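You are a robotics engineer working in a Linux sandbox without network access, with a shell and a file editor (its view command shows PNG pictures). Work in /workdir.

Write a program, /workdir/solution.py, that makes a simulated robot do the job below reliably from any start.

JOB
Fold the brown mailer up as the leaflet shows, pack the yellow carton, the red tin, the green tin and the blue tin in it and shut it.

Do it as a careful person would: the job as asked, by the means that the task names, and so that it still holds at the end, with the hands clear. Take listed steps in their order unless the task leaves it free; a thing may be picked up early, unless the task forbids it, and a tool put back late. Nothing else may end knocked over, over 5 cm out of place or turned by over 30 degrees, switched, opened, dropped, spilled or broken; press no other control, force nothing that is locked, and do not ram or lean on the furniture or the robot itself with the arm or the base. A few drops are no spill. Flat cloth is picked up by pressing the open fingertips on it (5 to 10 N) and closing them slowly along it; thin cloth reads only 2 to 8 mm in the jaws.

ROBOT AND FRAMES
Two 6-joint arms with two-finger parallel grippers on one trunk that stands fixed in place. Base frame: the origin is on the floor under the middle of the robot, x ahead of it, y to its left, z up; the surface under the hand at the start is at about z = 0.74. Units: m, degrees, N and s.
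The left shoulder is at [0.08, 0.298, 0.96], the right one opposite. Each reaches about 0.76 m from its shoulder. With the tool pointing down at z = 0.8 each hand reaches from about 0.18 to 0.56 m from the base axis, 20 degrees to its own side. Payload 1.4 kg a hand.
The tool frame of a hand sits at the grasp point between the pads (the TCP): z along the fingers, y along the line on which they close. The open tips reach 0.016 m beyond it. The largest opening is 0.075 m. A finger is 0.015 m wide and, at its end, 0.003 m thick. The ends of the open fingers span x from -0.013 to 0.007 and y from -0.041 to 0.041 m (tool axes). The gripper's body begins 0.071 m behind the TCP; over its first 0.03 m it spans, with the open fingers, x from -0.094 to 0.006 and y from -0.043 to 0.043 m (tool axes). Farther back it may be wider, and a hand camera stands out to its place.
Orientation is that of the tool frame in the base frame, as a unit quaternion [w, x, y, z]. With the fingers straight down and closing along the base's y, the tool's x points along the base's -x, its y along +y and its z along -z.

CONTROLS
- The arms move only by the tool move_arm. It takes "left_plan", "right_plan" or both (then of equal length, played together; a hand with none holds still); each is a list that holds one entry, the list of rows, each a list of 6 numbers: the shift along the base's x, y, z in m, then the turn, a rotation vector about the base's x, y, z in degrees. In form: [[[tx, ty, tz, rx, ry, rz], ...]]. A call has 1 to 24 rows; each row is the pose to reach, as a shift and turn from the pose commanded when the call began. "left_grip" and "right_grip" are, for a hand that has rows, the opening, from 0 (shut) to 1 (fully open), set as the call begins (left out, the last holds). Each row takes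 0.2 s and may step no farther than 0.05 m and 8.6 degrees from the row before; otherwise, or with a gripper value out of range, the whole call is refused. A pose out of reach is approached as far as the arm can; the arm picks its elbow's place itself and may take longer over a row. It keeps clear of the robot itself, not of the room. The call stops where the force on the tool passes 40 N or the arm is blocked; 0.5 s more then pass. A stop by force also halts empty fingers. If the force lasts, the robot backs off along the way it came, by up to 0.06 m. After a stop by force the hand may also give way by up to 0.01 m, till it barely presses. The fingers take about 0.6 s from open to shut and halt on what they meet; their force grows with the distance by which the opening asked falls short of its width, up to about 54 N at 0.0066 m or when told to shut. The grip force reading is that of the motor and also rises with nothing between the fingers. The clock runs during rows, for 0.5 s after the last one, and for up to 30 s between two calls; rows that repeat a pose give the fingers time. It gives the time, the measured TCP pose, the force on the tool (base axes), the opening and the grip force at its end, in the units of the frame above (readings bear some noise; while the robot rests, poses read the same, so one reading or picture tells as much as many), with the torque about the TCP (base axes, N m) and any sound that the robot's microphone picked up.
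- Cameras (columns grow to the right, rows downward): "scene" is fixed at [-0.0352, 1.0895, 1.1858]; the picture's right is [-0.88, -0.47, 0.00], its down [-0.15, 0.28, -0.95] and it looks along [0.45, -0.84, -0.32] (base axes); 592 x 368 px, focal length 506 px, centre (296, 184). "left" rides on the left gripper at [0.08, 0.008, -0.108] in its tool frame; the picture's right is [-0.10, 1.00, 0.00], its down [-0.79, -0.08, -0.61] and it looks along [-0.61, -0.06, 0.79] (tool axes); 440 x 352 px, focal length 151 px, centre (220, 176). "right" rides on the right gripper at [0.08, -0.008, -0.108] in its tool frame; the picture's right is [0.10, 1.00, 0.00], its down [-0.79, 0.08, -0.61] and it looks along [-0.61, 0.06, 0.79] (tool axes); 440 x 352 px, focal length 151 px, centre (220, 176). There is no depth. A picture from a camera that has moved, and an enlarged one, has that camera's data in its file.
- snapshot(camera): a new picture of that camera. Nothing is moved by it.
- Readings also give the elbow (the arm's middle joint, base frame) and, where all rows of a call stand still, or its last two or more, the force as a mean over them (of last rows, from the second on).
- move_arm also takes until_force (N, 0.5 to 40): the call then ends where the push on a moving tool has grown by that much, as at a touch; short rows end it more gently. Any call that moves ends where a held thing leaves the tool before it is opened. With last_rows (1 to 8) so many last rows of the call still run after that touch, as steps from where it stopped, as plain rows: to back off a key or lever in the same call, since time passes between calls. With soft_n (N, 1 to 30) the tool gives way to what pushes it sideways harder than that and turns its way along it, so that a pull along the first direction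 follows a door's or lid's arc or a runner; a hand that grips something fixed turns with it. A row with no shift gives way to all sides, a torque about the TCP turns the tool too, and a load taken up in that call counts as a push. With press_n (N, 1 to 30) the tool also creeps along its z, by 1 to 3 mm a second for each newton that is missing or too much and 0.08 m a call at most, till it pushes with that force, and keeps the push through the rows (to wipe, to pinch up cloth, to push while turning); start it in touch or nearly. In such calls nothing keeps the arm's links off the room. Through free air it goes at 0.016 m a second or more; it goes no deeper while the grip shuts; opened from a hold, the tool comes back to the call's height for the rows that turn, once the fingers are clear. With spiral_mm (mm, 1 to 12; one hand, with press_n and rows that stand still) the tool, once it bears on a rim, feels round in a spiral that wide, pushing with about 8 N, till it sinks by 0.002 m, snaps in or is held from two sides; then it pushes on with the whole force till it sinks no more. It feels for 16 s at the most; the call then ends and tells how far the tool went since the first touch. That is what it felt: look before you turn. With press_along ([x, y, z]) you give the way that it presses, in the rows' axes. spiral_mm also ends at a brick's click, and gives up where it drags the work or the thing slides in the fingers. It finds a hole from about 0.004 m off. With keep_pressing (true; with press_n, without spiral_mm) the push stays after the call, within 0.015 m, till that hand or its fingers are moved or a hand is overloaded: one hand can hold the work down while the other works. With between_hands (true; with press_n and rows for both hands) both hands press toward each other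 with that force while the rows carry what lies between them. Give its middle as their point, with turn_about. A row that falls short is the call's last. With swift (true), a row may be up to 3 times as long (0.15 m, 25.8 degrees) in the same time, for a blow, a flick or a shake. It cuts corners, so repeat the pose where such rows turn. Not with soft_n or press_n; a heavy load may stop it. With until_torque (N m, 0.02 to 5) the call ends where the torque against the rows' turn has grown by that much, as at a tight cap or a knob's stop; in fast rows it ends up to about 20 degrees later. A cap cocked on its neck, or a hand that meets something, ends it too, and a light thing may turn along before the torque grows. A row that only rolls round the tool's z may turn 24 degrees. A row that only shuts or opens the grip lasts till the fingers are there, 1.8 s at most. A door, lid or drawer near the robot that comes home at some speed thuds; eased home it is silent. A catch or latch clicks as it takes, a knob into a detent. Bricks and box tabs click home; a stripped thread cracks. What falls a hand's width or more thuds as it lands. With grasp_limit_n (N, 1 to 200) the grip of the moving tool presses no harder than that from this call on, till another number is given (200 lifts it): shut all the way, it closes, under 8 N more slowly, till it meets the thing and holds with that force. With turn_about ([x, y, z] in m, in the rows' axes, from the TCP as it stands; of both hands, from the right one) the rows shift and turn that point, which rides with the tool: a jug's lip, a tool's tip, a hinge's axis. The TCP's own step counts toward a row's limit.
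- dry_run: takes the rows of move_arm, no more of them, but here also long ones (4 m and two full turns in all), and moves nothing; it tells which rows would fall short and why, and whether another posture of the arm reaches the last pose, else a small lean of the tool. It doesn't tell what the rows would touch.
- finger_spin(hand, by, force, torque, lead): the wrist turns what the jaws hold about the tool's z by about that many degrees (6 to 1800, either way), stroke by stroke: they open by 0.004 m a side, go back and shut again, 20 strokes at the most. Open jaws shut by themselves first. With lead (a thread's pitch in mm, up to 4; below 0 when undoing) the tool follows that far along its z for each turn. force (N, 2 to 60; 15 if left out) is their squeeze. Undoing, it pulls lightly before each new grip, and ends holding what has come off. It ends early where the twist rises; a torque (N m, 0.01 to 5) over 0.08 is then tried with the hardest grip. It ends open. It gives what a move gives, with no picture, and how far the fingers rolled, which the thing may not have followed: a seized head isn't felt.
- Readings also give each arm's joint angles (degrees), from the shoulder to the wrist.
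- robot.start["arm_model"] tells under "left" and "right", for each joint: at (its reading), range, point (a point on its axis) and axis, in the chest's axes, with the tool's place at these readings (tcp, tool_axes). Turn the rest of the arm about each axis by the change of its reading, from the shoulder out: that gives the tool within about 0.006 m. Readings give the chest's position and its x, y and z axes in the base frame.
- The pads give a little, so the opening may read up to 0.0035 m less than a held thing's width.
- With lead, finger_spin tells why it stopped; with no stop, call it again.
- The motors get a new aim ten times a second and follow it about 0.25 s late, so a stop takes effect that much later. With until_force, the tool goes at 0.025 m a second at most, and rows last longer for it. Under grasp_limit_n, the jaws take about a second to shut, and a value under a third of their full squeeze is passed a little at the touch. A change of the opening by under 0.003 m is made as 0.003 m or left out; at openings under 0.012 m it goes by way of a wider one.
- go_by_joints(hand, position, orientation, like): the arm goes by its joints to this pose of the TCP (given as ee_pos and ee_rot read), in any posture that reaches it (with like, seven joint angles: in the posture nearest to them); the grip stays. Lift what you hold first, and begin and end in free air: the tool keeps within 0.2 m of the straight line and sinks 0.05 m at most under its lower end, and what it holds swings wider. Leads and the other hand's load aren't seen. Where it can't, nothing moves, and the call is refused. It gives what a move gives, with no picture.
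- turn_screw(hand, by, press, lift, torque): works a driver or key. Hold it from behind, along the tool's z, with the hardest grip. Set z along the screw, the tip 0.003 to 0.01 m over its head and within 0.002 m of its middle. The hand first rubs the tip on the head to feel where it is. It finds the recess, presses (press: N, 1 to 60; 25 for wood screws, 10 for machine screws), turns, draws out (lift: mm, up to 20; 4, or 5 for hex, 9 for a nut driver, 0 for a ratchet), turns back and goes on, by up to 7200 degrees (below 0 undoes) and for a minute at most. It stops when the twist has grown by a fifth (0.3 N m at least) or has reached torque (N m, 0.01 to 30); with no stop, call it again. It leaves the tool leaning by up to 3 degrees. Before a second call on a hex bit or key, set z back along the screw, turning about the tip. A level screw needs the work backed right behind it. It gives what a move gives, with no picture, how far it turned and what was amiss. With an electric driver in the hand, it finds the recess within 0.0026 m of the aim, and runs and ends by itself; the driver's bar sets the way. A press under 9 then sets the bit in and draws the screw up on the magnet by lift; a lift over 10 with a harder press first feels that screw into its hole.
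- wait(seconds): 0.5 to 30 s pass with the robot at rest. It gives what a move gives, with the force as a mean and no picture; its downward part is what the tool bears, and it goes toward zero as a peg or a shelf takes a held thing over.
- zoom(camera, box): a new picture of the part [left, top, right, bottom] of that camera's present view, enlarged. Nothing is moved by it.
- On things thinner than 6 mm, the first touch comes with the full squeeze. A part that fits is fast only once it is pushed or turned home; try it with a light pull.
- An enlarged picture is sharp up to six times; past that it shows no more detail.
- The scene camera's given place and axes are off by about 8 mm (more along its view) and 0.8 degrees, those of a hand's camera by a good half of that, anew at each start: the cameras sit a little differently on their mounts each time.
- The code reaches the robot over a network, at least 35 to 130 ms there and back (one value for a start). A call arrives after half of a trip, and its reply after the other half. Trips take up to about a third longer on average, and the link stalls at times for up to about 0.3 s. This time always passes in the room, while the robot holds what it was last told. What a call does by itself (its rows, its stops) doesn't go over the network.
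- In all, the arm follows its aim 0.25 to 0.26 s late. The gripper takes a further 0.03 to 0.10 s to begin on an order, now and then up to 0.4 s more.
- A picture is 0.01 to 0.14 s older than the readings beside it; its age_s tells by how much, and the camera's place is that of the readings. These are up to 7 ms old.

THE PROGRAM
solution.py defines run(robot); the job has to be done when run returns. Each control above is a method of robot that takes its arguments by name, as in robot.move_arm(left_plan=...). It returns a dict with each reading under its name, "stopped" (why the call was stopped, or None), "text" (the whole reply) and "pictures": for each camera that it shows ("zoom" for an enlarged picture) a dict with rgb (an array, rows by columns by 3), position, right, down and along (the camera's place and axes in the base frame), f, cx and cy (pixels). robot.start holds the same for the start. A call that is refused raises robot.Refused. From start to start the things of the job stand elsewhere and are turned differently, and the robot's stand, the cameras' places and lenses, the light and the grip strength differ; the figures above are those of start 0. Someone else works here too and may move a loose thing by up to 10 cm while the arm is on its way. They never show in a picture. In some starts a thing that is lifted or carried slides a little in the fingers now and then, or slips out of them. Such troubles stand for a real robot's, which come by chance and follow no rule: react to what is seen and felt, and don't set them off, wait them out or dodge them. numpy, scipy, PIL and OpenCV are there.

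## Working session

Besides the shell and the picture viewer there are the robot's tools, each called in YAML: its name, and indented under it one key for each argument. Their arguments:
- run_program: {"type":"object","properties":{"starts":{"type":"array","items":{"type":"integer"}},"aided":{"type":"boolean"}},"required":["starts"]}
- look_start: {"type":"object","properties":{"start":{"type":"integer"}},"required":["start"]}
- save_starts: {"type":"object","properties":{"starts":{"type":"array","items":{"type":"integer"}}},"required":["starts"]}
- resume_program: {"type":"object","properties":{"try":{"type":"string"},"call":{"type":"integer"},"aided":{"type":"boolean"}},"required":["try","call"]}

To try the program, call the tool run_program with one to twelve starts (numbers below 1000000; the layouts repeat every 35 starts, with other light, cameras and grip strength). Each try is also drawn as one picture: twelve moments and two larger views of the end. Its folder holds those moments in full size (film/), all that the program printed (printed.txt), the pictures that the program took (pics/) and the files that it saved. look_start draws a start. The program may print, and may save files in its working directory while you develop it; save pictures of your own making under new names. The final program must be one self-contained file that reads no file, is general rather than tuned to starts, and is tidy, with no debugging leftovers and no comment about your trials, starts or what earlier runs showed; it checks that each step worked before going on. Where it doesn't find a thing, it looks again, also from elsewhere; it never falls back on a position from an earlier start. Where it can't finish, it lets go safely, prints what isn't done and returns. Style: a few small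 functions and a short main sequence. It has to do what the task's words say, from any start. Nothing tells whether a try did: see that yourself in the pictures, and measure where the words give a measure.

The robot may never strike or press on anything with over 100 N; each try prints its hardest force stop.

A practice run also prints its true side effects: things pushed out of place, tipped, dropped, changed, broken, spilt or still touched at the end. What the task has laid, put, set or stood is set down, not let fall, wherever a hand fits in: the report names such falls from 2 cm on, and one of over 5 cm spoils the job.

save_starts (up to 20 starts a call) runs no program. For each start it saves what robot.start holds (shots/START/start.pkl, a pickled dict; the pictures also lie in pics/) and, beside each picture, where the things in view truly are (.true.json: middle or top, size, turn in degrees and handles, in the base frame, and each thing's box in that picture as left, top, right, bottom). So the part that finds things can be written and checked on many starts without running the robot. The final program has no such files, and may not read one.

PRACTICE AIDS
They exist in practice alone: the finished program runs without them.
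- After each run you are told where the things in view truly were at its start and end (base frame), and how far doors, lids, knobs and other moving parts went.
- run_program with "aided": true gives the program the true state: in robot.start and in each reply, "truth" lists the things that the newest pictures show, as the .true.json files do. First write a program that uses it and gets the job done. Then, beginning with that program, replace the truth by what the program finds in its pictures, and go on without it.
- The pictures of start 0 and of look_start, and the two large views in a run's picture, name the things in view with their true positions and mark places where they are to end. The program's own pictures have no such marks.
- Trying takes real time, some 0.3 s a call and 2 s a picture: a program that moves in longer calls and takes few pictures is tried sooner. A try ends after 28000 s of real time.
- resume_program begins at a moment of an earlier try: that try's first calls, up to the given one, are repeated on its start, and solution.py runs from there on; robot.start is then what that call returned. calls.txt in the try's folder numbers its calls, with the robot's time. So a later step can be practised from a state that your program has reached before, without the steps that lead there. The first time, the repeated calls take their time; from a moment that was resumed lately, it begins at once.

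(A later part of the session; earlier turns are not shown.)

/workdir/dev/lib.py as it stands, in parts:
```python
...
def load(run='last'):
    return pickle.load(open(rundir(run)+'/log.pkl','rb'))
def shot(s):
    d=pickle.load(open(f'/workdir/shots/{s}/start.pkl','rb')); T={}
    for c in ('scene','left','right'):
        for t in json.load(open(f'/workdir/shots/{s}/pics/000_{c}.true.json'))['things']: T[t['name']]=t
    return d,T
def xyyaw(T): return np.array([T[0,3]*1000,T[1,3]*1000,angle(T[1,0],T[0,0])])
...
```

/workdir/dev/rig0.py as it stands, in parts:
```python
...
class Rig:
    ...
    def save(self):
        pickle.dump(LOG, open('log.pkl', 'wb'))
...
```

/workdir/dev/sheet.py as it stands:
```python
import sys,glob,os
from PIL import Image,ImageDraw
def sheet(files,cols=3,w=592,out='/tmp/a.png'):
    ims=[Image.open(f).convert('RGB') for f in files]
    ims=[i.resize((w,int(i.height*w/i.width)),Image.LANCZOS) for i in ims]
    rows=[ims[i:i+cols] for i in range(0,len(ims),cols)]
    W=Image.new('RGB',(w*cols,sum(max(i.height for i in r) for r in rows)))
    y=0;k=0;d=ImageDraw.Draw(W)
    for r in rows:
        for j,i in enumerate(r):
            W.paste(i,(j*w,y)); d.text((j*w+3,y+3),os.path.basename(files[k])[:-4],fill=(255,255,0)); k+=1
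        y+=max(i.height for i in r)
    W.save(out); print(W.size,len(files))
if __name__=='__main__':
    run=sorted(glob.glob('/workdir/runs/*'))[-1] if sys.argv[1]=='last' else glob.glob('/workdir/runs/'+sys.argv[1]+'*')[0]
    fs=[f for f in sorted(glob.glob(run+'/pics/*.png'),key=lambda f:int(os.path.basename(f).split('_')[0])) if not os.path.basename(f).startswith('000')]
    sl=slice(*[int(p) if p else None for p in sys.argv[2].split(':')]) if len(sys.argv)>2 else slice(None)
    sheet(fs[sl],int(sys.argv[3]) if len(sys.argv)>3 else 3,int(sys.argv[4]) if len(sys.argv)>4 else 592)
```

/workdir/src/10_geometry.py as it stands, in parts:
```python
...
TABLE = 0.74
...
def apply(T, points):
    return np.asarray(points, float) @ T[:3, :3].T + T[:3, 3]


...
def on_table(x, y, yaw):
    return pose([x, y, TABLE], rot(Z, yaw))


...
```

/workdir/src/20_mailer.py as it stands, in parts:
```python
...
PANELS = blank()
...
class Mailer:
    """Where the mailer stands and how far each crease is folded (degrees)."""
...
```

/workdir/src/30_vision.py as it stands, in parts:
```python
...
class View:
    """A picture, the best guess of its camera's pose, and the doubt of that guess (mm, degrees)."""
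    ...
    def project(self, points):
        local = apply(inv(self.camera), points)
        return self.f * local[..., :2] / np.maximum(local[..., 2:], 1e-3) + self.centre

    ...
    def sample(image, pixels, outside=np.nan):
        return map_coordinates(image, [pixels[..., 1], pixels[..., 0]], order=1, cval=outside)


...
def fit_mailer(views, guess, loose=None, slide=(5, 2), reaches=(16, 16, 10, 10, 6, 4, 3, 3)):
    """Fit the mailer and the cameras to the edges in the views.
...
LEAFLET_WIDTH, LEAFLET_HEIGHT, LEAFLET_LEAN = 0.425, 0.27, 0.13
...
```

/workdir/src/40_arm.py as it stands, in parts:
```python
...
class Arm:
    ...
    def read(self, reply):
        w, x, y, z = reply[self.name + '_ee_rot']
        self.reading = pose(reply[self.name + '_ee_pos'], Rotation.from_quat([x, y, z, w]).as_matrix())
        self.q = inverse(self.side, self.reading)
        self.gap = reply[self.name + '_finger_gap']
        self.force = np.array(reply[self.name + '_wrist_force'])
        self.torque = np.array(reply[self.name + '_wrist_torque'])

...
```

resume_program:
  try: "070_start14"
  call: 1003
  aided: true

```text
start 14: the program ran to its end; ended at 1616 s after 29 calls; force stops 0; side effects: none; picture: runs/072_start14/film.png
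truly, at the start (base frame, m): brown mailer middle [0.372, 0.043, 0.741], turned -92.0 degrees; yellow carton middle [0.529, -0.175, 0.751], turned -54.0 degrees; brown mailer inside top [0.376, 0.043, 0.743], turned -92.0 degrees; red tin middle [0.313, 0.359, 0.75], turned 120.0 degrees; green tin middle [0.526, 0.245, 0.75], turned -123.0 degrees; blue tin middle [0.27, -0.25, 0.75], turned -76.0 degrees; brown mailer right front ear middle [0.272, -0.082, 0.741], turned to -0.0 degrees (shut 90.0, open 0.0); brown mailer right outer wall middle [0.367, -0.093, 0.741], turned to 0.0 degrees (shut 90.0, open 0.0); brown mailer front wall middle [0.276, 0.047, 0.741], turned to 0.0 degrees (shut 90.0, open 0.0); brown mailer right wall top middle [0.365, -0.129, 0.741], turned to 0.0 degrees (shut 90.0, open 0.0); brown mailer right inner wall middle [0.364, -0.164, 0.741], turned to 0.0 degrees (shut 90.0, open 0.0); brown mailer left front ear middle [0.282, 0.175, 0.741], turned to -0.0 degrees (shut 90.0, open 0.0); brown mailer left outer wall middle [0.378, 0.179, 0.741], turned to 0.0 degrees (shut 90.0, open 0.0); brown mailer left wall top middle [0.379, 0.215, 0.741], turned to 0.0 degrees (shut 90.0, open 0.0); brown mailer right back ear middle [0.462, -0.089, 0.741], turned to 0.0 degrees (shut 90.0, open 0.0); brown mailer left inner wall middle [0.381, 0.25, 0.741], turned to 0.0 degrees (shut 90.0, open 0.0)
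truly, at the end (base frame, m): brown mailer middle [0.36, -0.016, 0.741], turned -120.0 degrees; yellow carton middle [0.331, -0.065, 0.754], turned -31.0 degrees; red tin middle [0.367, 0.036, 0.753], turned 180.0 degrees; green tin middle [0.401, -0.006, 0.753], turned -30.0 degrees; blue tin middle [0.344, -0.018, 0.753], turned 48.0 degrees; brown mailer lid middle [0.36, -0.016, 0.804], turned to 91.0 degrees (shut 90.0, open 0.0); brown mailer front wall middle [0.304, 0.016, 0.774], turned to 89.2 degrees (shut 90.0, open 0.0); brown mailer tuck flap middle [0.307, 0.015, 0.773], turned to 88.6 degrees (shut 90.0, open 0.0); brown mailer right wall top middle [0.309, -0.103, 0.807], turned to 85.7 degrees (shut 90.0, open 0.0); brown mailer right inner wall middle [0.311, -0.1, 0.775], turned to 93.7 degrees (shut 90.0, open 0.0); brown mailer right outer wall middle [0.308, -0.106, 0.774], turned to 89.6 degrees (shut 90.0, open 0.0); brown mailer left wall top middle [0.41, 0.07, 0.807], turned to 88.8 degrees (shut 90.0, open 0.0); brown mailer back wall middle [0.414, -0.048, 0.774], turned to 91.1 degrees (shut 90.0, open 0.0); brown mailer left lid wing middle [0.405, 0.062, 0.78], turned to 94.1 degrees (shut 90.0, open 0.0); brown mailer left front ear middle [0.379, 0.088, 0.773], turned to 89.6 degrees (shut 90.0, open 0.0); brown mailer left inner wall middle [0.408, 0.067, 0.775], turned to 90.6 degrees (shut 90.0, open 0.0)
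truly, parts that move: brown mailer right front ear turns from 90 (shut) to 0 (open) degrees: -0 at the start, -0 to -0 on the way, -0 at the end; brown mailer right outer wall turns from 90 (shut) to 0 (open) degrees: 0 at the start, 0 to 89.6 on the way, 89.6 at the end; brown mailer front wall turns from 90 (shut) to 0 (open) degrees: 0 at the start, 0 to 89.5 on the way, 89.2 at the end; brown mailer right wall top turns from 90 (shut) to 0 (open) degrees: 0 at the start, 0 to 85.7 on the way, 85.7 at the end; brown mailer right inner wall turns from 90 (shut) to 0 (open) degrees: 0 at the start, 0 to 93.7 on the way, 93.7 at the end; brown mailer left front ear turns from 90 (shut) to 0 (open) degrees: -0 at the start, -0 to 89.6 on the way, 89.6 at the end; brown mailer left outer wall turns from 90 (shut) to 0 (open) degrees: 0 at the start, 0 to 0 on the way, 0 at the end; brown mailer left wall top turns from 90 (shut) to 0 (open) degrees: 0 at the start, 0 to 88.8 on the way, 88.8 at the end
6.53076192371061 [71.3 71.3 67.3 58.3 49.1 49.1 49.1 50.2 50.  52.  56.  56. ] [25.5 30.9 40.7 52.1 60.6 52.2 43.7 41.2 43.9 46.9 47.3 47.2]
   [-19.1  -0.1 161.7  28.1   0.1 147.6] [3.3 1.9 3.1] [ 0.1 -0.9  0. ] 49.3
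[1011] step: [354. -18. -30. 741.   0.] tuck=103 lid=25 RW=95 LW=94 RT=86 back=91 LT=89 front=90 RI=94 RO=90
   [-38.4   1.9 127.9  10.7   1.7 132.8] [1.8 3.2 3.4] [-0.2  0.1  0. ] 49.3
[1013] step: [354. -18. -30. 741.   0.] tuck=116 lid=38 RW=95 LW=94 RT=86 front=90 back=91 LT=89 RI=94 RO=90
   [-52.4   2.3  90.9  -8.2   1.6 112.7] [-0.3  0.   3.6] [-0.1 -0.2 -0.6] 49.3
[1015] step: [356. -19. -30. 741.   0.] tuck=116 lid=58 front=90 RW=95 RT=86 LW=94 RI=94 LT=89 back=91 RO=90
   [-55.3   1.3  67.9 -14.9   1.3  96.9] [0.1 0.5 6. ] [ 0.7 -0.1 -0.2] 49.7
[1017] step: [358. -20. -30. 741.   0.] tuck=113 lid=70 front=90 RW=95 RT=86 LW=94 RI=94 RO=90 LT=89 back=91
   [-62.5   1.   76.4 -15.4   0.5  91.1] [1.9 3.8 1. ] [1.6 0.4 0.1] 49.3
[1019] step: [358. -20. -30. 741.   0.] tuck=101 lid=75 front=90 RW=95 RT=86 RI=94 LW=94 RO=90 LT=89 back=91
   [-70.6  -0.7  86.4 -18.2  -1.   86.8] [-2.1 -2.8  2.3] [ 0.6  0.1 -0.9] 52.4
[1021] step: [357. -20. -30. 741.   0.] tuck=100 lid=78 front=90 RW=95 RT=86 RI=94 LW=94 RO=90 back=91 LT=89
   [-76.9  -1.3  79.6 -20.9  -1.2  73.2] [-2.6 -2.6  2.8] [0.3 1.1 0.4] 56.3
[1023] step: [357. -20. -30. 741.   0.] lid=88 tuck=92 front=89 RW=95 RT=86 RI=94 RO=90 LW=94 back=91 LT=89
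   [-77.4  -0.6  75.6 -21.7  -1.1  68. ] [-1.5 -2.8 14. ] [ 0.2 -0.5 -0.6] 56.2
[1025] step: [357. -20. -30. 741.   0.] lid=91 tuck=89 front=89 RT=86 RW=95 RI=94 RO=90 back=91 LW=94 LT=89
   [-78.4  -2.9  70.6 -23.   -3.5  62.3] [-4.2 -6.8 24.1] [-0.4  0.2 -0.6] 56.0
[1027] pressed: [357. -20. -30. 741.   0.] lid=91 tuck=89 front=89 RT=86 RW=95 RI=94 RO=90 back=91 LW=94 LT=89
== pressed: call 1028
   [-76.2  -0.2 129.8 -20.5  -1.1 121.6] [ 3.7  1.5 -2.5] [0.4 1.  1.1] 56.3
[1030] left: [360. -16. -30. 741.   0.] lid=91 front=89 tuck=89 RT=86 RW=95 RI=94 RO=90 LT=89 back=91 LW=94
   [-76.2  -0.2 129.8 -20.5  -1.1 121.6] [ 3.7  1.5 -2.5] [0.4 1.  1.1] 56.3
[1032] later: [360. -16. -30. 741.   0.] lid=91 front=89 tuck=89 RT=86 RW=95 RI=94 RO=90 LT=89 back=91 LW=94
== shut: call 1032
```

```bash
cd /workdir && python3 dev/sheet.py last 1: 4 440
```

```text
(1760, 819) 11
```

View /tmp/a.png

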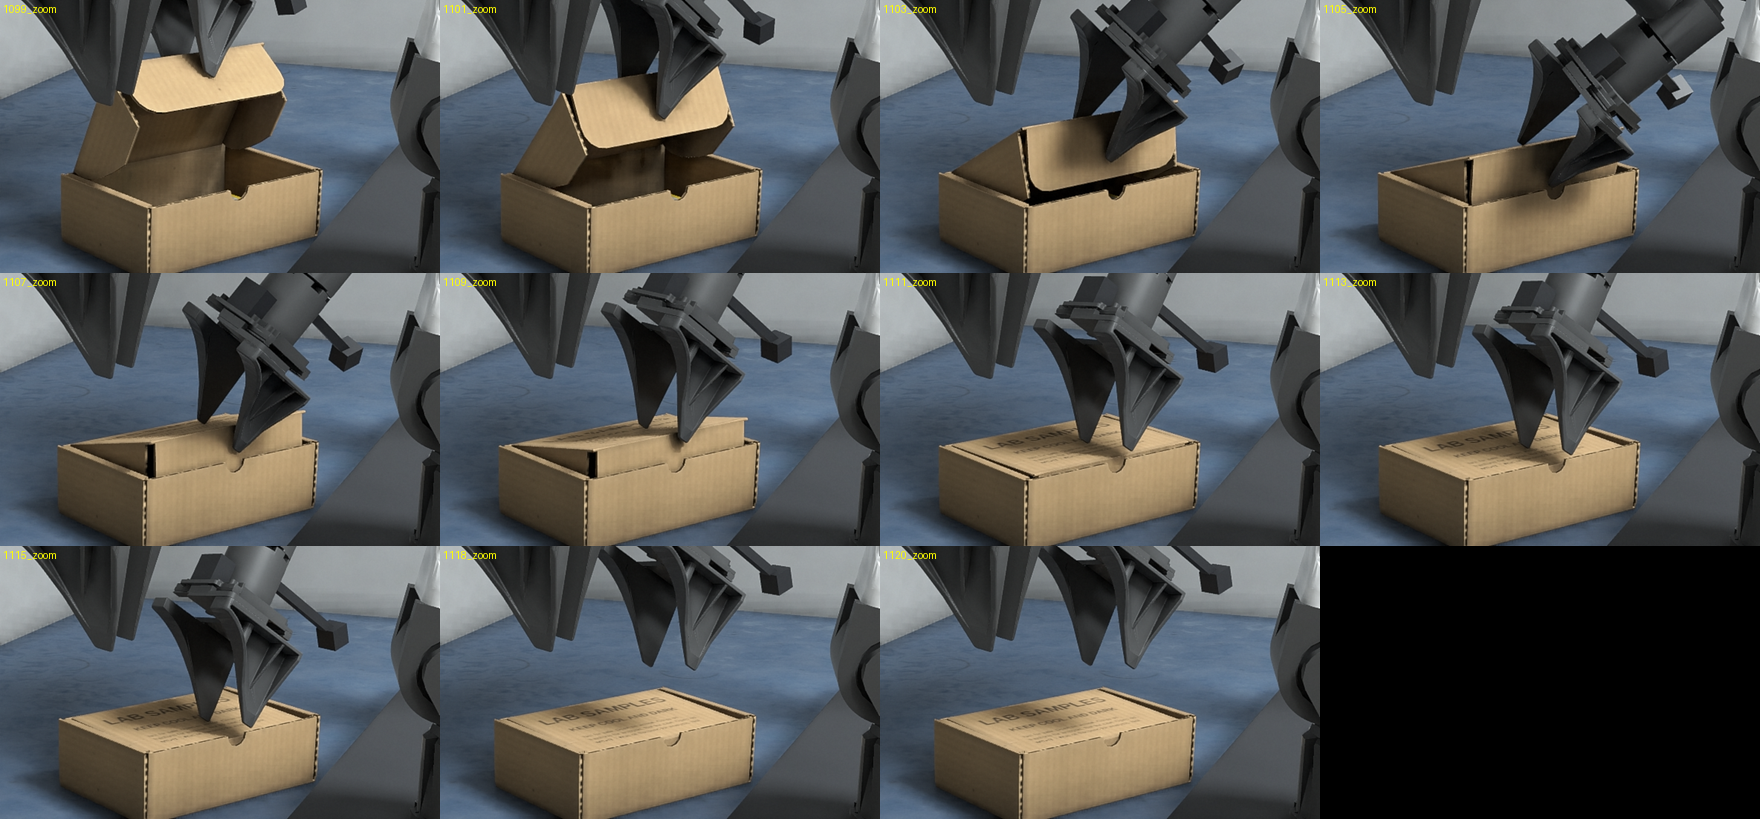

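```bash
cd /workdir && cat dev/layouts.py; python3 - <<'EOF'
exec(open('/workdir/dev/lib.py').read())
L=pickle.load(open('dev/layouts.pkl','rb'))
print(type(L)); 
k=list(L)[0] if isinstance(L,dict) else 0
print(L[k])
EOF
ls shots
```

```text
from lib import *
import time
ims=[];L={}
for s in range(20):
    d,T=shot(s); m=T['brown mailer']; M=Mailer(on_table(*m['centre'][:2],m['yaw']+90))
    v=View(d['pictures']['scene'],doubt=(8,0.8)); fit_mailer([v],M,slide=(0.01,0.01),reaches=(25,25,16,8,8,6,4,3,3))
    t=time.time(); lf=find_leaflet(v); t=time.time()-t
    out=[]
    for n in GOODS:
        it,q=find_item(v,n)
        out.append('-' if it is None or n not in T else f"{np.round((it.place[:2,3]-T[n]['centre'][:2])*1000)} q{q*1000:.1f}"+(f" yaw{(xyyaw(it.place)[2]-T[n]['yaw']+90)%180-90:.0f}" if 'cart' in n else ''))
    print(s,xyyaw(M.place).round(),'leaflet',xyyaw(lf).round(),xyyaw(inv(M.place)@lf).round(),f'{t:.1f}s',' | '.join(out))
    im=d['pictures']['scene']['rgb'].copy()
    p=v.project(apply(lf,[[0,0,0],[0,LEAFLET_WIDTH,0],[LEAFLET_LEAN,LEAFLET_WIDTH,LEAFLET_HEIGHT],[LEAFLET_LEAN,0,LEAFLET_HEIGHT]]))
    cv2.polylines(im,[p.round().astype(np.int32)],True,(255,0,0),1); ims.append(cv2.resize(im[60:340,:340],(340,280)))
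    L[s]=dict(mailer=M.place,leaflet=lf,items={n:on_table(*T[n]['centre'][:2],T[n]['yaw']) for n in GOODS if n in T})
pickle.dump(L,open('dev/layouts.pkl','wb'))
Image.fromarray(np.vstack([np.hstack(ims[i:i+5]) for i in range(0,20,5)])).save('/tmp/a.png')
<class 'dict'>
{'mailer': array([[ 0.98,  0.19,  0.  ,  0.39],
       [-0.19,  0.98,  0.  ,  0.09],
       [ 0.  ,  0.  ,  1.  ,  0.74],
       [ 0.  ,  0.  ,  0.  ,  1.  ]]), 'leaflet': array([[ 1.  ,  0.07,  0.  ,  0.5 ],
       [-0.07,  1.  ,  0.  ,  0.29],
       [ 0.  ,  0.  ,  1.  ,  0.74],
       [ 0.  ,  0.  ,  0.  ,  1.  ]]), 'items': {'yellow carton': array([[ 1.  , -0.03,  0.  ,  0.2 ],
       [ 0.03,  1.  ,  0.  , -0.1 ],
       [ 0.  ,  0.  ,  1.  ,  0.74],
       [ 0.  ,  0.  ,  0.  ,  1.  ]]), 'red tin': array([[ 0.94, -0.34,  0.  ,  0.27],
       [ 0.34,  0.94,  0.  ,  0.39],
       [ 0.  ,  0.  ,  1.  ,  0.74],
       [ 0.  ,  0.  ,  0.  ,  1.  ]]), 'green tin': array([[ 0.92,  0.39,  0.  ,  0.45],
       [-0.39,  0.92,  0.  ,  0.4 ],
       [ 0.  ,  0.  ,  1.  ,  0.74],
       [ 0.  ,  0.  ,  0.  ,  1.  ]]), 'blue tin': array([[ 0.26, -0.97,  0.  ,  0.2 ],
       [ 0.97,  0.26,  0.  , -0.24],
       [ 0.  ,  0.  ,  1.  ,  0.74],
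       [ 0.  ,  0.  ,  0.  ,  1.  ]])}}
0
1
10
11
12
13
14
15
16
17
18
19
2
3
4
5
6
7
8
9
```

```bash
cd /workdir && cat > dev/plan_map.py <<'EOF'
exec(open('/workdir/dev/lib.py').read())
L=pickle.load(open('/workdir/dev/layouts.pkl','rb'))
S=260
def px(p): p=np.atleast_2d(p); return np.c_[(0.85-p[:,1])*S,(0.95-p[:,0])*S].round().astype(np.int32)
ims=[]
for s,l in L.items():
    d,T=shot(s); M=Mailer(l['mailer'])
    v=View(d['pictures']['scene'],doubt=(8,0.8)); fit_mailer([v],M,slide=(0.01,0.01),reaches=(25,25,16,8,8,6,4,3,3))
    H,W=int(1.0*S),int(1.75*S)
    P=np.stack(np.broadcast_arrays(0.95-np.arange(H)[:,None]/S,0.85-np.arange(W)[None]/S,TABLE),-1)
    im=np.stack([v.sample(v.rgb[...,c],v.project(P),0) for c in range(3)],-1).astype(np.uint8).copy()
    for place,col in ((on_table(0.39,-0.06,-36),(255,0,0)),):
        for n,p in PANELS.items(): cv2.polylines(im,[px(apply(place,p.outline))],True,col,1)
    cv2.polylines(im,[px(apply(l['leaflet'],[[0,0,0],[0,LEAFLET_WIDTH,0],[LEAFLET_LEAN,LEAFLET_WIDTH,0],[LEAFLET_LEAN,0,0]]))],True,(255,255,0),1)
    for n,t in l['items'].items(): cv2.circle(im,tuple(int(a) for a in px(t[:3,3])[0]),7,(0,255,0),1)
    cv2.polylines(im,[px(np.array([[0.16,0.44],[0.16,-0.44]]))],False,(255,0,255),1)
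    for y in (-0.6,0.6): cv2.circle(im,tuple(int(a) for a in px(np.array([0.3,y]))[0]),2,(255,255,255),-1)
    cv2.putText(im,str(s),(3,14),0,0.5,(255,255,0)); ims.append(im)
    print(s,xyyaw(l['mailer']).round(),'leaflet',xyyaw(l['leaflet']).round(),[tuple((t[:2,3]*1000).round().astype(int).tolist()) for t in l['items'].values()])
Image.fromarray(np.vstack([np.hstack(ims[i:i+4]) for i in range(0,20,4)])).save('/tmp/a.png')
EOF
python3 dev/plan_map.py
```

```text
0 [394.  90. -11.] leaflet [500. 288.  -4.] [(201, -98), (266, 393), (445, 396), (204, -244)]
1 [426. 153. -13.] leaflet [647. 278.   2.] [(611, -138), (585, 323), (581, 423), (497, -311)]
2 [309. -28.  -8.] leaflet [572. 169.   6.] [(377, -406), (398, 273), (448, 178), (259, -339)]
3 [409.  44. -12.] leaflet [545. 228.   0.] [(407, -295), (297, 311), (390, 312), (498, -206)]
4 [424. -16. -32.] leaflet [670. 153.   0.] [(609, -336), (519, 417), (523, 294), (473, -329)]
5 [333. -50.   0.] leaflet [535. 153.   0.] [(304, -343), (274, 276), (427, 250), (425, -421)]
6 [442. -16.   9.] leaflet [687. 121.  10.] [(637, -343), (516, 260), (558, 176), (351, -370)]
7 [283. -76. -32.] leaflet [503.  49.  -6.] [(206, -376), (274, 206), (417, 220), (289, -523)]
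8 [336.   9. -15.] leaflet [475. 208.  -4.] [(210, -316), (228, 318), (395, 379), (453, -342)]
9 [366.  75.   1.] leaflet [606. 274.  14.] [(323, -299), (300, 374), (384, 387), (511, -189)]
10 [449.  20.  -8.] leaflet [597. 203.   2.] [(553, -351), (322, 293), (507, 404), (302, -232)]
11 [411. -43. -16.] leaflet [647. 188.   2.] [(425, -440), (342, 206), (535, 300), (684, -270)]
12 [326. -21. -12.] leaflet [540. 233.   4.] [(453, -303), (269, 283), (454, 360), (249, -343)]
13 [270.  81. -12.] leaflet [542. 234.   6.] [(552, -126), (342, 406), (445, 379), (306, -299)]
14 [372.  43.  -2.] leaflet [592. 258.   2.] [(529, -175), (313, 359), (526, 245), (270, -250)]
15 [416. -66.   7.] leaflet [640. 208.   4.] [(643, -285), (432, 281), (532, 264), (344, -382)]
16 [273.  24. -19.] leaflet [512. 181.  10.] [(391, -291), (209, 271), (327, 313), (492, -257)]
17 [ 324. -134.    8.] leaflet [600.  48.   0.] [(546, -324), (237, 205), (452, 162), (400, -450)]
18 [406.   4. -14.] leaflet [580. 130.  -8.] [(454, -366), (322, 264), (525, 279), (692, -243)]
19 [439. -25. -16.] leaflet [629. 262.  12.] [(516, -301), (448, 313), (438, 482), (317, -322)]
```

View /tmp/a.png

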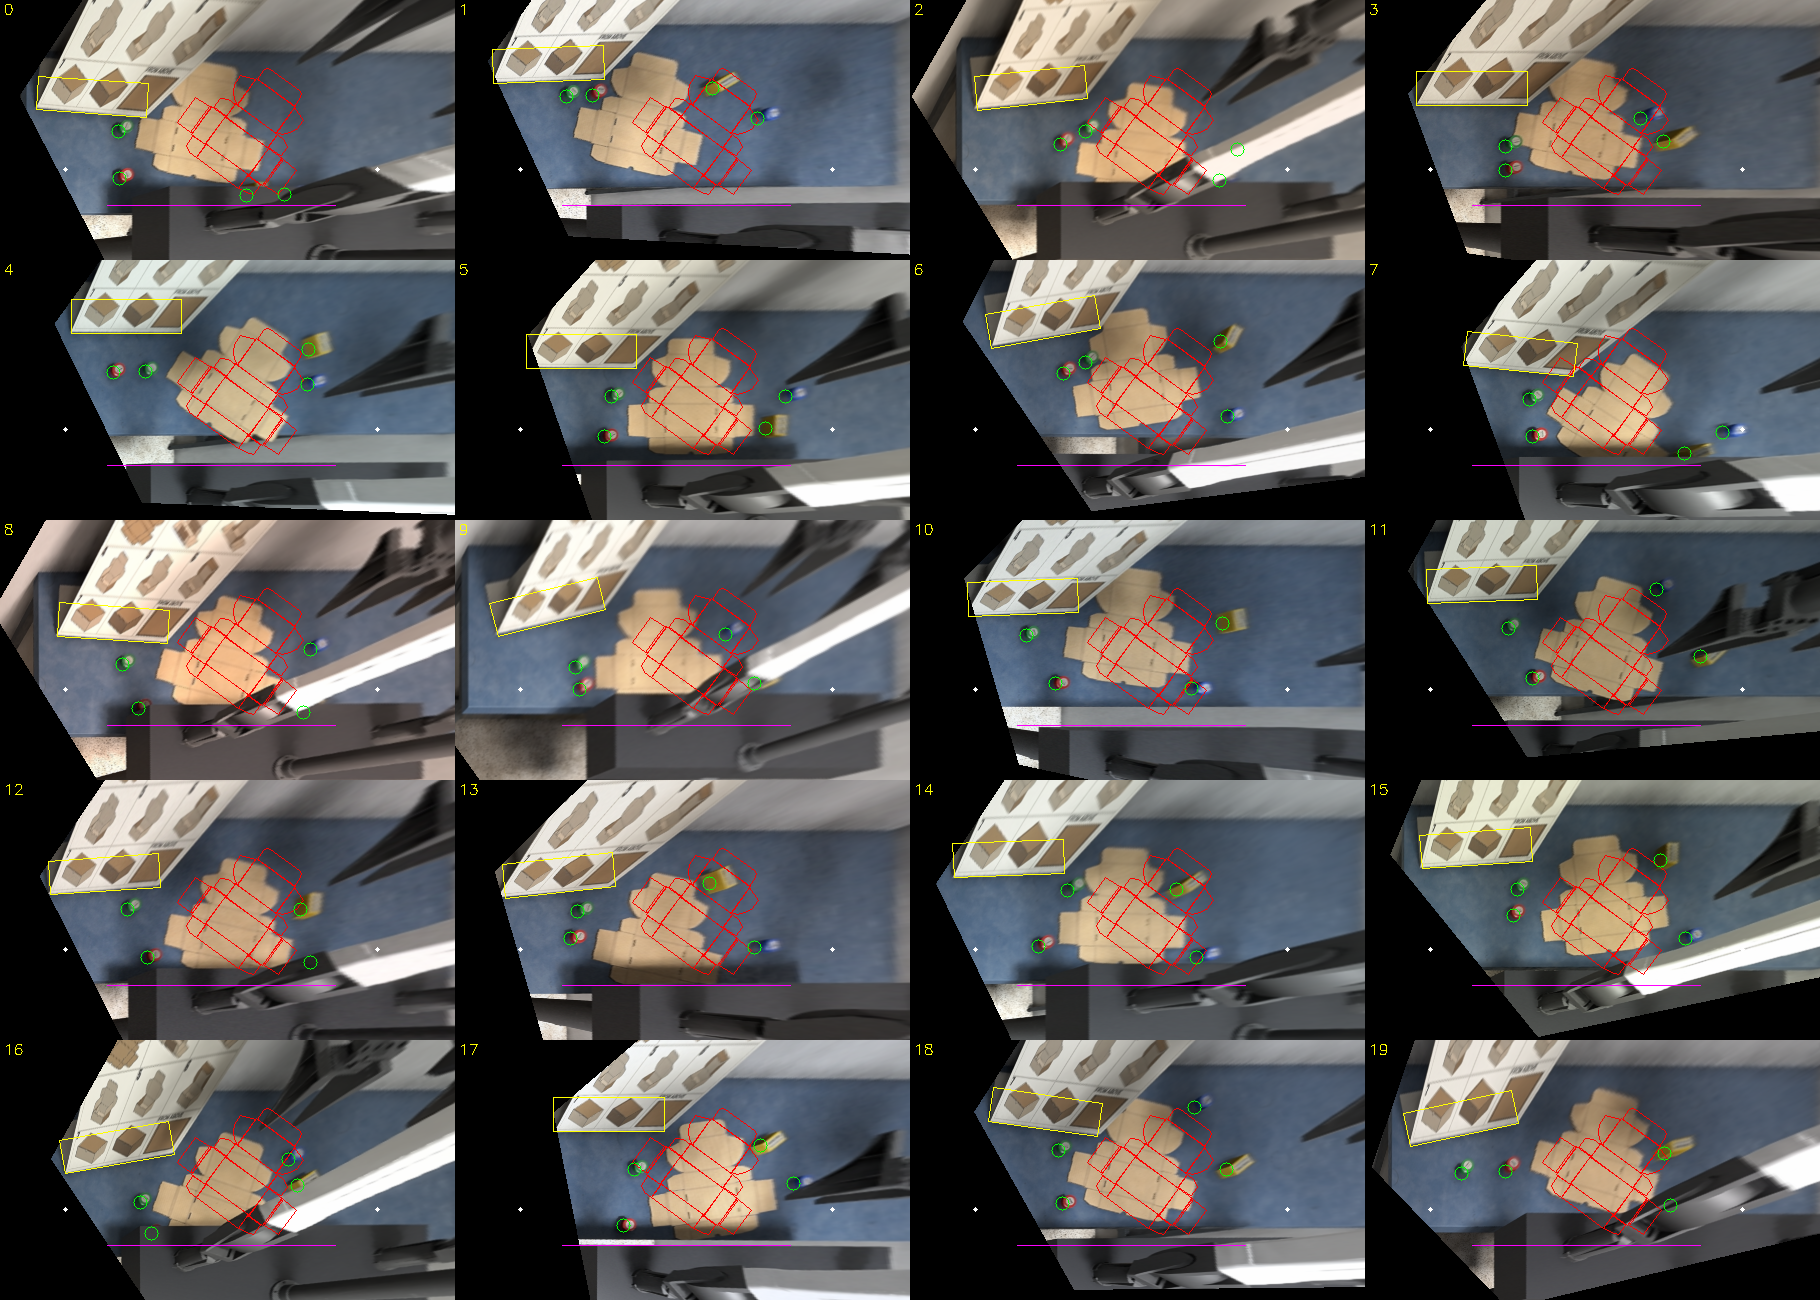

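```bash
cd /workdir && grep -h "pry_up" runs/048*/solution.py | tail -3; for r in 048 051 052; do echo "## $r"; grep -E "look|all true|==|pry|end:|lifted|turned|released" runs/${r}*/printed.txt | cut -c1-260; done
```

```text
def pry_up(cell, name, width, alongs):
    pry_up(cell,'front',0.0646,{-0.05:0,0.05:0,-0.075:2,0.075:2}); tlook(cell,{'front':18})
## 048
pry front right 10.259487388612849 51.50000000000001 [ 0. -0. -1.]
[212] look: seen [389.3 -60.5 -35.9] front=25 RW=13 agree 521 | true [394. -59. -36. 742.   0.] front=27
      all true: front=27
== pried: call 212
[228] lifted: [405. -63. -31. 741.   0.] RW=25 front=27 back=102 lid=6
[233] look: seen [399.2 -64.4 -31.1] front=30 back=52 RW=24 agree 282 | true [405. -63. -31. 741.   0.] front=27 RW=25 back=52
      all true: RW=25 front=27 back=52 lid=6
== lifted: call 233
[255] end: [405. -64. -31. 741.   0.] front=27 RW=25 RBE=-4 back=137 lid=-34 LBE=-4
[258] released: [405. -64. -31. 741.   0.] RW=25 front=27 back=75 lid=-15
[262] look: seen [400.8 -66.4 -31.6] front=28 back=75 lid=-15 RW=24 agree 491 | true [405. -65. -31. 741.   0.] RW=25 front=27 lid=-15 back=74
      all true: RW=25 front=27 back=74 lid=-15
== back: call 262
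[290] end: [413. -66. -36. 741.   0.] back=72 LFE=-10 front=140 RFE=-10 lid=-15
[293] released: [413. -66. -36. 741.   0.] back=72 front=83 lid=-15 RW=25
[297] look: seen [409.4 -67.6 -35.7] front=82 back=72 lid=-14 RW=28 agree 446 | true [413. -66. -36. 741.   0.] back=72 lid=-15 RW=25 front=83
      all true: back=72 front=83 lid=-15 RW=25
== front: call 297
## 051
[242] end: [395. -60. -36. 741.   0.] LFE=-47 front=152 RFE=-47
[248] look: seen [391.7 -60.7 -36.6] front=89 LFE=-25 RFE=-23 RW=13 agree 815 | true [395. -60. -36. 741.   0.] LFE=-25 front=90 RFE=-25
      all true: LFE=-25 front=90 RFE=-25
== front: call 248
[265] lifted: [401. -61. -34. 741.   0.] RW=26 front=90 back=97 lid=6 LFE=-25
[271] look: seen [397.6 -63.4 -34.3] front=90 back=49 LFE=-25 RFE=-28 RW=24 agree 566 | true [401. -61. -34. 741.   0.] RW=26 front=90 LFE=-25 back=48 RFE=-25
      all true: RW=26 front=90 LFE=-25 back=48 RFE=-25
== lifted: call 271
[297] end: [396. -58. -36. 741.   0.] RW=18 RBE=-38 lid=4 back=150 RFE=-25 LBE=-38
[303] look: seen [392.3 -59.5 -36. ] front=83 back=90 LFE=-24 LBE=-22 RFE=-26 RBE=-18 RW=18 agree 621 | true [396. -58. -36. 742.   0.] RW=19 RBE=-18 LFE=-25 LBE=-18
      all true: RW=19 RBE=-18 LFE=-25 LBE=-18
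== back: call 303
[326] look: seen [399.4 -63.5  -2.8] front=83 back=85 LFE=-25 LBE=-18 RFE=-26 RBE=-18 RW=19 agree 463 | true [403. -61.  -3. 741.   0.] LFE=-25 RBE=-18 RFE=-25 RW=19
== pose2: call 326
pry left inner left 4.18907962015539 51.50000000000001 [ 0.4 -0.  -0.9]
[351] look: seen [400.  -59.7  -2.7] front=84 back=85 LFE=-26 LBE=-20 LI=12 RFE=-25 RBE=-18 RW=18 agree 583 | true [404. -60.  -2. 742.   0.] LI=16 LFE=-25 LBE=-18 front=84 back=85
      all true: LI=16 LFE=-25 LBE=-18 front=84 back=85
pry right inner right 3.311365108728342 51.500000000000014 [ 0.4  0.  -0.9]
[375] look: seen [400.2 -59.9  -3. ] front=85 back=85 LFE=-29 LBE=-17 LT=-2 LI=13 RFE=-25 RBE=-18 RW=17 RI=11 agree 606 | true [404. -60.  -3. 742.   0.] RI=13 RFE=-25 RBE=-18 RW=19 front=84 back=85
      all true: RI=13 RFE=-25 RBE=-18 RW=19 front=84 back=85
== inners: call 375
## 052
[321] turned: [398. -59. -36. 741.   0.] RW=-23 front=84 LFE=-25 back=90 LBE=-18 RBE=-18
[328] look: seen [394.9 -62.1 -36. ] front=83 back=88 LFE=-24 LBE=-18 RFE=-26 RBE=-18 RW=-3 agree 780 | true [398. -60. -36. 741.   0.] RW=-2 front=84 LFE=-25 back=89 LBE=-18 RBE=-18
      all true: RW=-2 front=84 LFE=-25 back=89 LBE=-18 RBE=-18
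== wing: call 328
[353] look: seen [396.5 -62.7  -5.8] front=84 back=84 LFE=-25 LBE=-18 RFE=-26 RBE=-18 RW=-2 agree 532 | true [400. -61.  -6. 741.   0.] LFE=-25 RBE=-18 RFE=-25 LBE=-18
[379] look: seen [392.7 -60.4  -1.7] front=84 back=83 LFE=-25 LBE=-18 RFE=-26 RBE=-18 RW=-2 agree 542 | true [396. -58.  -2. 741.   0.] LFE=-25 RBE=-18 RFE=-25 LBE=-18
== pose2: call 379
pry left inner left 5.153090851119899 51.500000000000014 [ 0.3 -0.  -1. ]
[406] look: seen [392.3 -56.9  -1.7] front=87 back=84 LFE=-27 LBE=-19 LI=13 RFE=-27 RBE=-18 RW=-2 agree 597 | true [396. -57.  -2. 742.   0.] LI=16 LFE=-25 LBE=-18 front=84 back=83
      all true: LI=16 LFE=-25 LBE=-18 front=84 back=83
pry right inner right 5.314975081534765 51.500000000000014 [ 0.3  0.  -1. ]
[432] look: seen [392.3 -56.9  -2.1] front=87 back=83 LFE=-29 LBE=-17 LI=14 RFE=-25 RBE=-18 RW=-2 RI=14 agree 599 | true [396. -56.  -2. 742.   0.] RI=16 RFE=-25 RBE=-18 RW=-2 front=84 back=83
      all true: RI=16 RFE=-25 RBE=-18 RW=-2 front=84 back=83
== inners: call 432
[460] end: [396. -56.  -2. 741.   0.] LFE=141 front=83 back=83 LBE=-18 RFE=-25 LI=17 RBE=-18
[463] released: [396. -56.  -2. 741.   0.] front=83 back=83 LI=17 LFE=84 RFE=-25 RBE=-18
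[465] look: seen [388.4 -56.2  -2.1] front=80 back=79 LFE=89 LBE=-21 LI=14 RFE=-25 RBE=-18 RW=-2 RI=12 agree 351 | true [396. -56.  -2. 741.   0.] front=83 back=83 LI=17 LFE=84 RFE=-25 RBE=-18
      all true: LFE=84 front=83 back=83 LBE=-18 RFE=-25 LI=17 RBE=-18
[485] end: [396. -56.  -2. 741.   0.] LBE=138 front=83 LFE=84 back=79 RFE=-25 RBE=-18
[488] released: [396. -56.  -2. 741.   0.] front=83 LI=17 back=79 LBE=82 RFE=-25 LFE=84
[490] look: seen [389.6 -55.3  -2.1] front=82 back=79 LFE=86 LBE=84 LI=16 RFE=-25 RBE=-18 RW=-2 RI=13 agree 260 | true [396. -56.  -2. 741.   0.] front=83 LI=17 back=79 LBE=82 RFE=-25 LFE=84
      all true: LBE=82 front=83 LFE=84 back=79 RFE=-25 RBE=-18 LI=17
== leftears: call 491
[519] end: [397. -56.  -2. 741.   0.] RFE=142 LFE=83 front=77 LBE=82 back=79 RBE=-18 RI=16
[522] released: [397. -56.  -2. 741.   0.] LFE=83 front=77 LBE=82 back=79 RFE=84 RI=16
[524] look: seen [390.5 -57.2  -1.7] front=76 back=79 LFE=84 LBE=82 LI=16 RFE=85 RBE=-16 RW=-2 RI=15 agree 180 | true [397. -56.  -2. 741.   0.] LFE=83 front=77 LBE=82 back=79 RFE=84 RI=16
      all true: RFE=84 LFE=83 front=77 LBE=82 back=79 RBE=-18 RI=16
[545] end: [397. -56.  -2. 741.   0.] RBE=145 LFE=83 front=77 LBE=82 back=79 RFE=84 RW=-2
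[548] released: [397. -56.  -2. 741.   0.] LFE=83 front=77 LBE=82 RBE=86 back=79 RI=16 RW=-2
[550] look: seen [391.2 -56.3  -1.9] front=75 back=79 LFE=82 LBE=82 LI=15 RFE=84 RBE=86 RW=-2 RI=14 agree 190 | true [397. -56.  -2. 741.   0.] LFE=83 front=77 LBE=82 RBE=86 back=79 RI=16 RW=-2
      all true: RBE=86 LFE=83 front=77 LBE=82 back=79 RFE=84 RW=-2 RI=16
== rightears: call 551
```

```bash
cd /workdir && cut -c1-200 runs/066*/printed.txt; echo; cut -c1-200 runs/053*/printed.txt | head -12; cat runs/066*/calls.txt | tail -5
```

```text
[676] look: seen [381.8 -61.8  -3. ] front=88 back=88 LFE=87 LBE=84 LO=90 LT=90 LI=90 RFE=86 RBE=85 RW=-2 RI=16 agree 858 | true [386. -60.  -3. 741.   0.] LT=90 LFE=90 LO=90 LI=89 front=88 back=88 RF
      all true: LT=90 LFE=90 LO=90 front=88 back=88 RFE=83 RBE=86 LI=89
   [-12.4 104.7  15.5 -12.4  96.1  15.5] [-3.   2.3  9.2] [ 1.8 -0.8  0. ] 8.6
[686] held: [384. -61.  -3. 741.   0.] LO=90 LI=90 LFE=90 LT=90 front=88 back=88 RFE=83 RBE=86
[689] look: seen [380.4 -62.4  -3.5] front=88 back=88 LFE=86 LBE=83 LO=90 LT=90 LI=89 RFE=86 RBE=85 RW=-2 RI=16 agree 618 | true [384. -61.  -3. 741.   0.] LO=90 LI=90 LFE=90 LT=90 front=88 back=88 RF
      all true: LO=90 LI=90 LFE=90 LT=90 front=88 back=88 RFE=83 RBE=86
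== held: call 689
6.794113858957116
   [ -28.5 -221.8   28.3  -28.5 -221.8   28.3] [ 1.4 -0.5 -3.4] [-0.3  0.8  9.3] 0.0
[697] raise: [384. -61.  -3. 742.   0.] LO=90 LI=90 LFE=90 LT=90 RI=23 RT=2 RO=4 front=88 back=88
   [ -28.8 -202.3   56.   -28.8 -202.3   56. ] [ 3.6 -5.4 -4.4] [ 0.8 -0.3  8.7] 0.0
[699] raise: [384. -61.  -3. 742.   0.] LO=90 LI=90 LFE=90 LT=90 RI=34 RT=6 RO=12 front=88 RFE=83 back=88
   [ -29.2 -171.8   76.6  -29.2 -171.8   76.6] [ 1.7 -3.7 -1.7] [ 0.2 -0.3  9.1] 0.0
[701] raise: [384. -61.  -3. 742.   0.] LO=90 LI=90 LFE=90 RI=47 LT=90 RT=12 RO=25 RFE=83 front=88 RBE=86
   [ -28.7 -139.4   82.1  -28.7 -139.4   82.1] [ 3.1 -2.8 -0.9] [0.3 0.1 9.3] 0.0
[703] raise: [384. -61.  -3. 742.   0.] LO=90 LI=90 LFE=90 RI=33 LT=90 RT=6 RO=58 RFE=86 RBE=86 RW=-2
   [ -29.8 -117.3   79.5  -29.8 -117.3   79.5] [ 0.8 -2.2 -1.1] [-0.1  0.6  9.5] 0.0
[705] raise: [384. -61.  -3. 742.   0.] LO=90 LI=90 LFE=90 RI=27 LT=90 RT=4 RFE=88 RO=77 RBE=88 RW=-2
   [-29.3 -99.4  79.7 -29.3 -99.4  79.7] [ 2.1 -3.8 -0.9] [0.3 1.  8.5] 0.0
[707] raise: [384. -61.  -3. 741.   0.] LO=90 LI=90 LFE=90 RT=4 RI=26 LT=90 RFE=90 RO=90 RBE=90 RW=-2
   [-29.9 -95.9  77.5 -29.9 -95.9  77.5] [ 2.5 -4.8  7.7] [-0.2  0.2  9.1] 0.0
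[709] raise: [384. -61.  -3. 741.   0.] LO=90 LI=90 LFE=90 RT=15 LT=90 RI=39 RFE=90 RO=90 RBE=90 RW=-2
   [-29.9 -92.6  71.6 -29.9 -92.6  71.6] [-1.  -2.8 12.4] [0.1 0.5 8. ] 0.0
[711] raise: [384. -61.  -3. 741.   0.] LO=90 LI=90 LFE=90 RT=50 LT=90 RI=37 RFE=90 RO=90 RBE=90 RW=-2
   [-30.3 -94.1  64.9 -30.3 -94.1  64.9] [ 1.7 -0.4 13.2] [ 1.2 -0.2  8.6] 0.0
[713] raise: [384. -61.  -3. 741.   0.] LO=90 LI=90 LFE=90 RT=84 LT=90 RFE=89 RI=38 RO=86 RBE=89 front=88
   [-30.6 -92.5  62.  -30.6 -92.5  62. ] [ 0.9  1.9 11.9] [-0.1  0.5  9. ] 0.0
[715] raise: [384. -61.  -3. 741.   0.] LO=90 LI=90 LFE=90 RT=85 LT=90 RFE=89 RI=43 RO=87 RBE=89 front=88
[720] look: seen [380.  -62.3  -3.5] front=87 back=87 LFE=86 LBE=83 LO=90 LT=91 LI=90 RFE=83 RBE=86 RW=-2 RO=48 RT=47 RI=25 agree 553 | true [384. -61.  -3. 741.   0.] LO=90 LI=90 LFE=90 LT=90 RI=24 R
      all true: LO=90 LI=90 LFE=90 RT=49 LT=90 RFE=85 RI=24 RO=48 RBE=89 front=88 RW=-2
== raised: call 720
-0.5690180254460362 [75.  67.7 58.2 59.2 55.9 49.5 43.7 36.6 28.5  9.7]
   [ -28.1  -84.4   85.9  -25.  -138.1   45.4] [-1.  -0.9  2.5] [-0.2 -1.6  9.5] 67.3
[727] roll: [384. -61.  -3. 741.   0.] LO=90 LI=90 LFE=90 RT=62 RI=27 LT=90 RFE=87 RO=66 RBE=87 RW=-2
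   [ -28.   -69.4   80.4  -25.3 -116.7   45.7] [-0.3 -1.7  1.7] [ 0.1 -0.2  9.3] 58.7
[729] roll: [384. -61.  -3. 741.   0.] LO=90 LI=90 LFE=90 RT=65 RI=29 LT=90 RFE=88 RO=74 RBE=88 RW=-2
   [ -28.1  -55.8   71.   -25.5 -106.4   41.4] [ 4.3 -1.4 -0.9] [-0.5 -0.5  9.2] 58.7
[731] roll: [384. -61.  -3. 741.   0.] LO=90 LI=90 LFE=90 RT=65 RI=29 LT=90 RFE=89 RO=86 RBE=89 front=88
   [ -28.5  -54.8   57.5  -25.8 -105.    33.7] [ 3.8 -0.2  0.2] [-0.2 -1.6  9.4] 55.6
[733] roll: [384. -61.  -3. 741.   0.] LO=90 LI=90 LFE=90 RFE=89 RT=76 RI=33 LT=90 RO=88 RBE=89 front=88
   [ -28.   -58.7   45.3  -25.4 -105.1   27.1] [-1.7 -1.8  2.6] [ 1.2 -0.5  9. ] 49.9
[735] roll: [384. -61.  -3. 741.   0.] LO=90 LI=90 LFE=90 RFE=89 RI=37 RT=86 RO=88 LT=90 RBE=89 front=88
   [ -26.8  -62.8   32.   -25.  -105.2   19.3] [-4.4 -1.4  3.6] [0.3 0.2 9.5] 44.3
[737] roll: [385. -61.  -3. 741.   0.] RFE=89 LO=90 LI=90 LFE=90 RI=40 RO=89 LT=90 RT=98 RBE=90 front=88
   [ -27.2  -69.6   21.3  -26.  -105.    14.7] [ 0.5 -1.2  4.2] [-0.6 -0.3  8.7] 36.0
[739] roll: [385. -61.  -3. 741.   0.] RFE=90 LO=90 LI=90 LFE=90 RI=52 RO=89 LT=90 RT=98 RBE=90 front=88
   [ -27.2  -77.2   11.8  -27.1 -105.2   10.5] [-3.6 -2.2  4.3] [ 0.1 -0.2  8.7] 28.1
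[741] roll: [385. -61.  -3. 741.   0.] RFE=90 LO=90 LI=90 LFE=90 RI=63 RO=89 LT=90 RT=98 RBE=90 front=88
   [ -27.4  -78.4   11.2  -27.3 -105.3   10.1] [ 2.2  0.3 11.4] [0.8 0.  8.6] 27.0
[743] 15: [385. -61.  -3. 741.   0.] RFE=90 LO=90 LI=90 LFE=90 RI=65 RO=89 LT=90 RT=97 RBE=90 front=88
   [ -26.7  -95.7    8.3  -26.6 -104.5    8.2] [-1.8 -1.1  8.4] [ 1.   0.6 10.3] 8.8
[745] 35: [385. -61.  -3. 741.   0.] RFE=90 LO=90 LI=90 LFE=90 RO=90 RI=101 LT=90 RT=79 RBE=90 front=88
   SOUND 746 heard: click, click
True
-0.0010601227211650688
   [-17.3 -99.7  65.7 -17.3 -99.7  65.7] [-5.  -3.1 17.3] [-0.2 -1.5  8.2] 0.0
[757] pressed: [385. -61.  -3. 741.   0.] LO=90 LI=90 LFE=90 RT=84 LT=90 RI=95 RFE=90 RO=90 RBE=90 RW=-2
[763] look: seen [382.  -63.5  -3.2] front=88 back=89 LFE=87 LBE=84 LO=89 LT=74 LI=90 RFE=87 RBE=87 RW=-2 RO=88 RT=81 RI=90 agree 808 | true [385. -61.  -3. 741.   0.] LT=89 RT=85 RFE=90 RI=94 RO=90 L
      all true: LT=89 RT=85 RFE=90 RI=94 RO=90 LI=90 LO=90 LFE=90 RBE=90
== sides: call 763

4.8 -4.9 [-0.  -0.8 -0.6] [ 0.2 -0.  -1. ] [ 0.3  0.5 -0.8] [  0.  -30.    7.5] 0.045
[-3.  -2.  25.1] [-24.1 -22.    3.6  14.5 -44.4   3.3]
[565] pushed: [398. -55.  -2. 741.   0.] LBE=82 RFE=84 RBE=86 front=77 back=92 LFE=83
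[568] left: [398. -55.  -2. 741.   0.] LBE=82 RFE=84 RBE=86 front=77 back=90 LFE=83
[574] pushed: [398. -55.  -2. 741.   0.] LFE=83 RFE=84 front=84 RBE=86 back=90 LBE=82
[577] left: [398. -55.  -2. 741.   0.] RFE=84 front=84 RBE=86 LFE=83 back=90 LBE=82 RW=-2
== upright: call 577
   [-28.5 134.4  77.8 -31.3  86.7 110.8] [-5.   2.9  0.6] 58.0
[588] wrap: [399. -54.  -2. 741.   0.] LI=45 LT=10 RFE=83 front=84 LFE=87 RBE=86 LO=77 back=85 LBE=88
   [-25.6 133.5  61.5 -29.5  68.9  99.7] [ 3.8 -0.9  1.5] 75.1
[590] wrap: [399. -54.  -2. 741.   0.] LT=13 LI=53 LFE=88 LO=83 RFE=83 front=84 RBE=86 back=85 LBE=89
   [-25.6 128.   44.3 -29.7  63.1  81.7] [-0.5  0.5  3.5] 75.1
759 1165.7 s move_arm
760 1167.5 s move_arm
761 1167.6 s snapshot
762 1167.7 s snapshot
763 1167.7 s zoom
```

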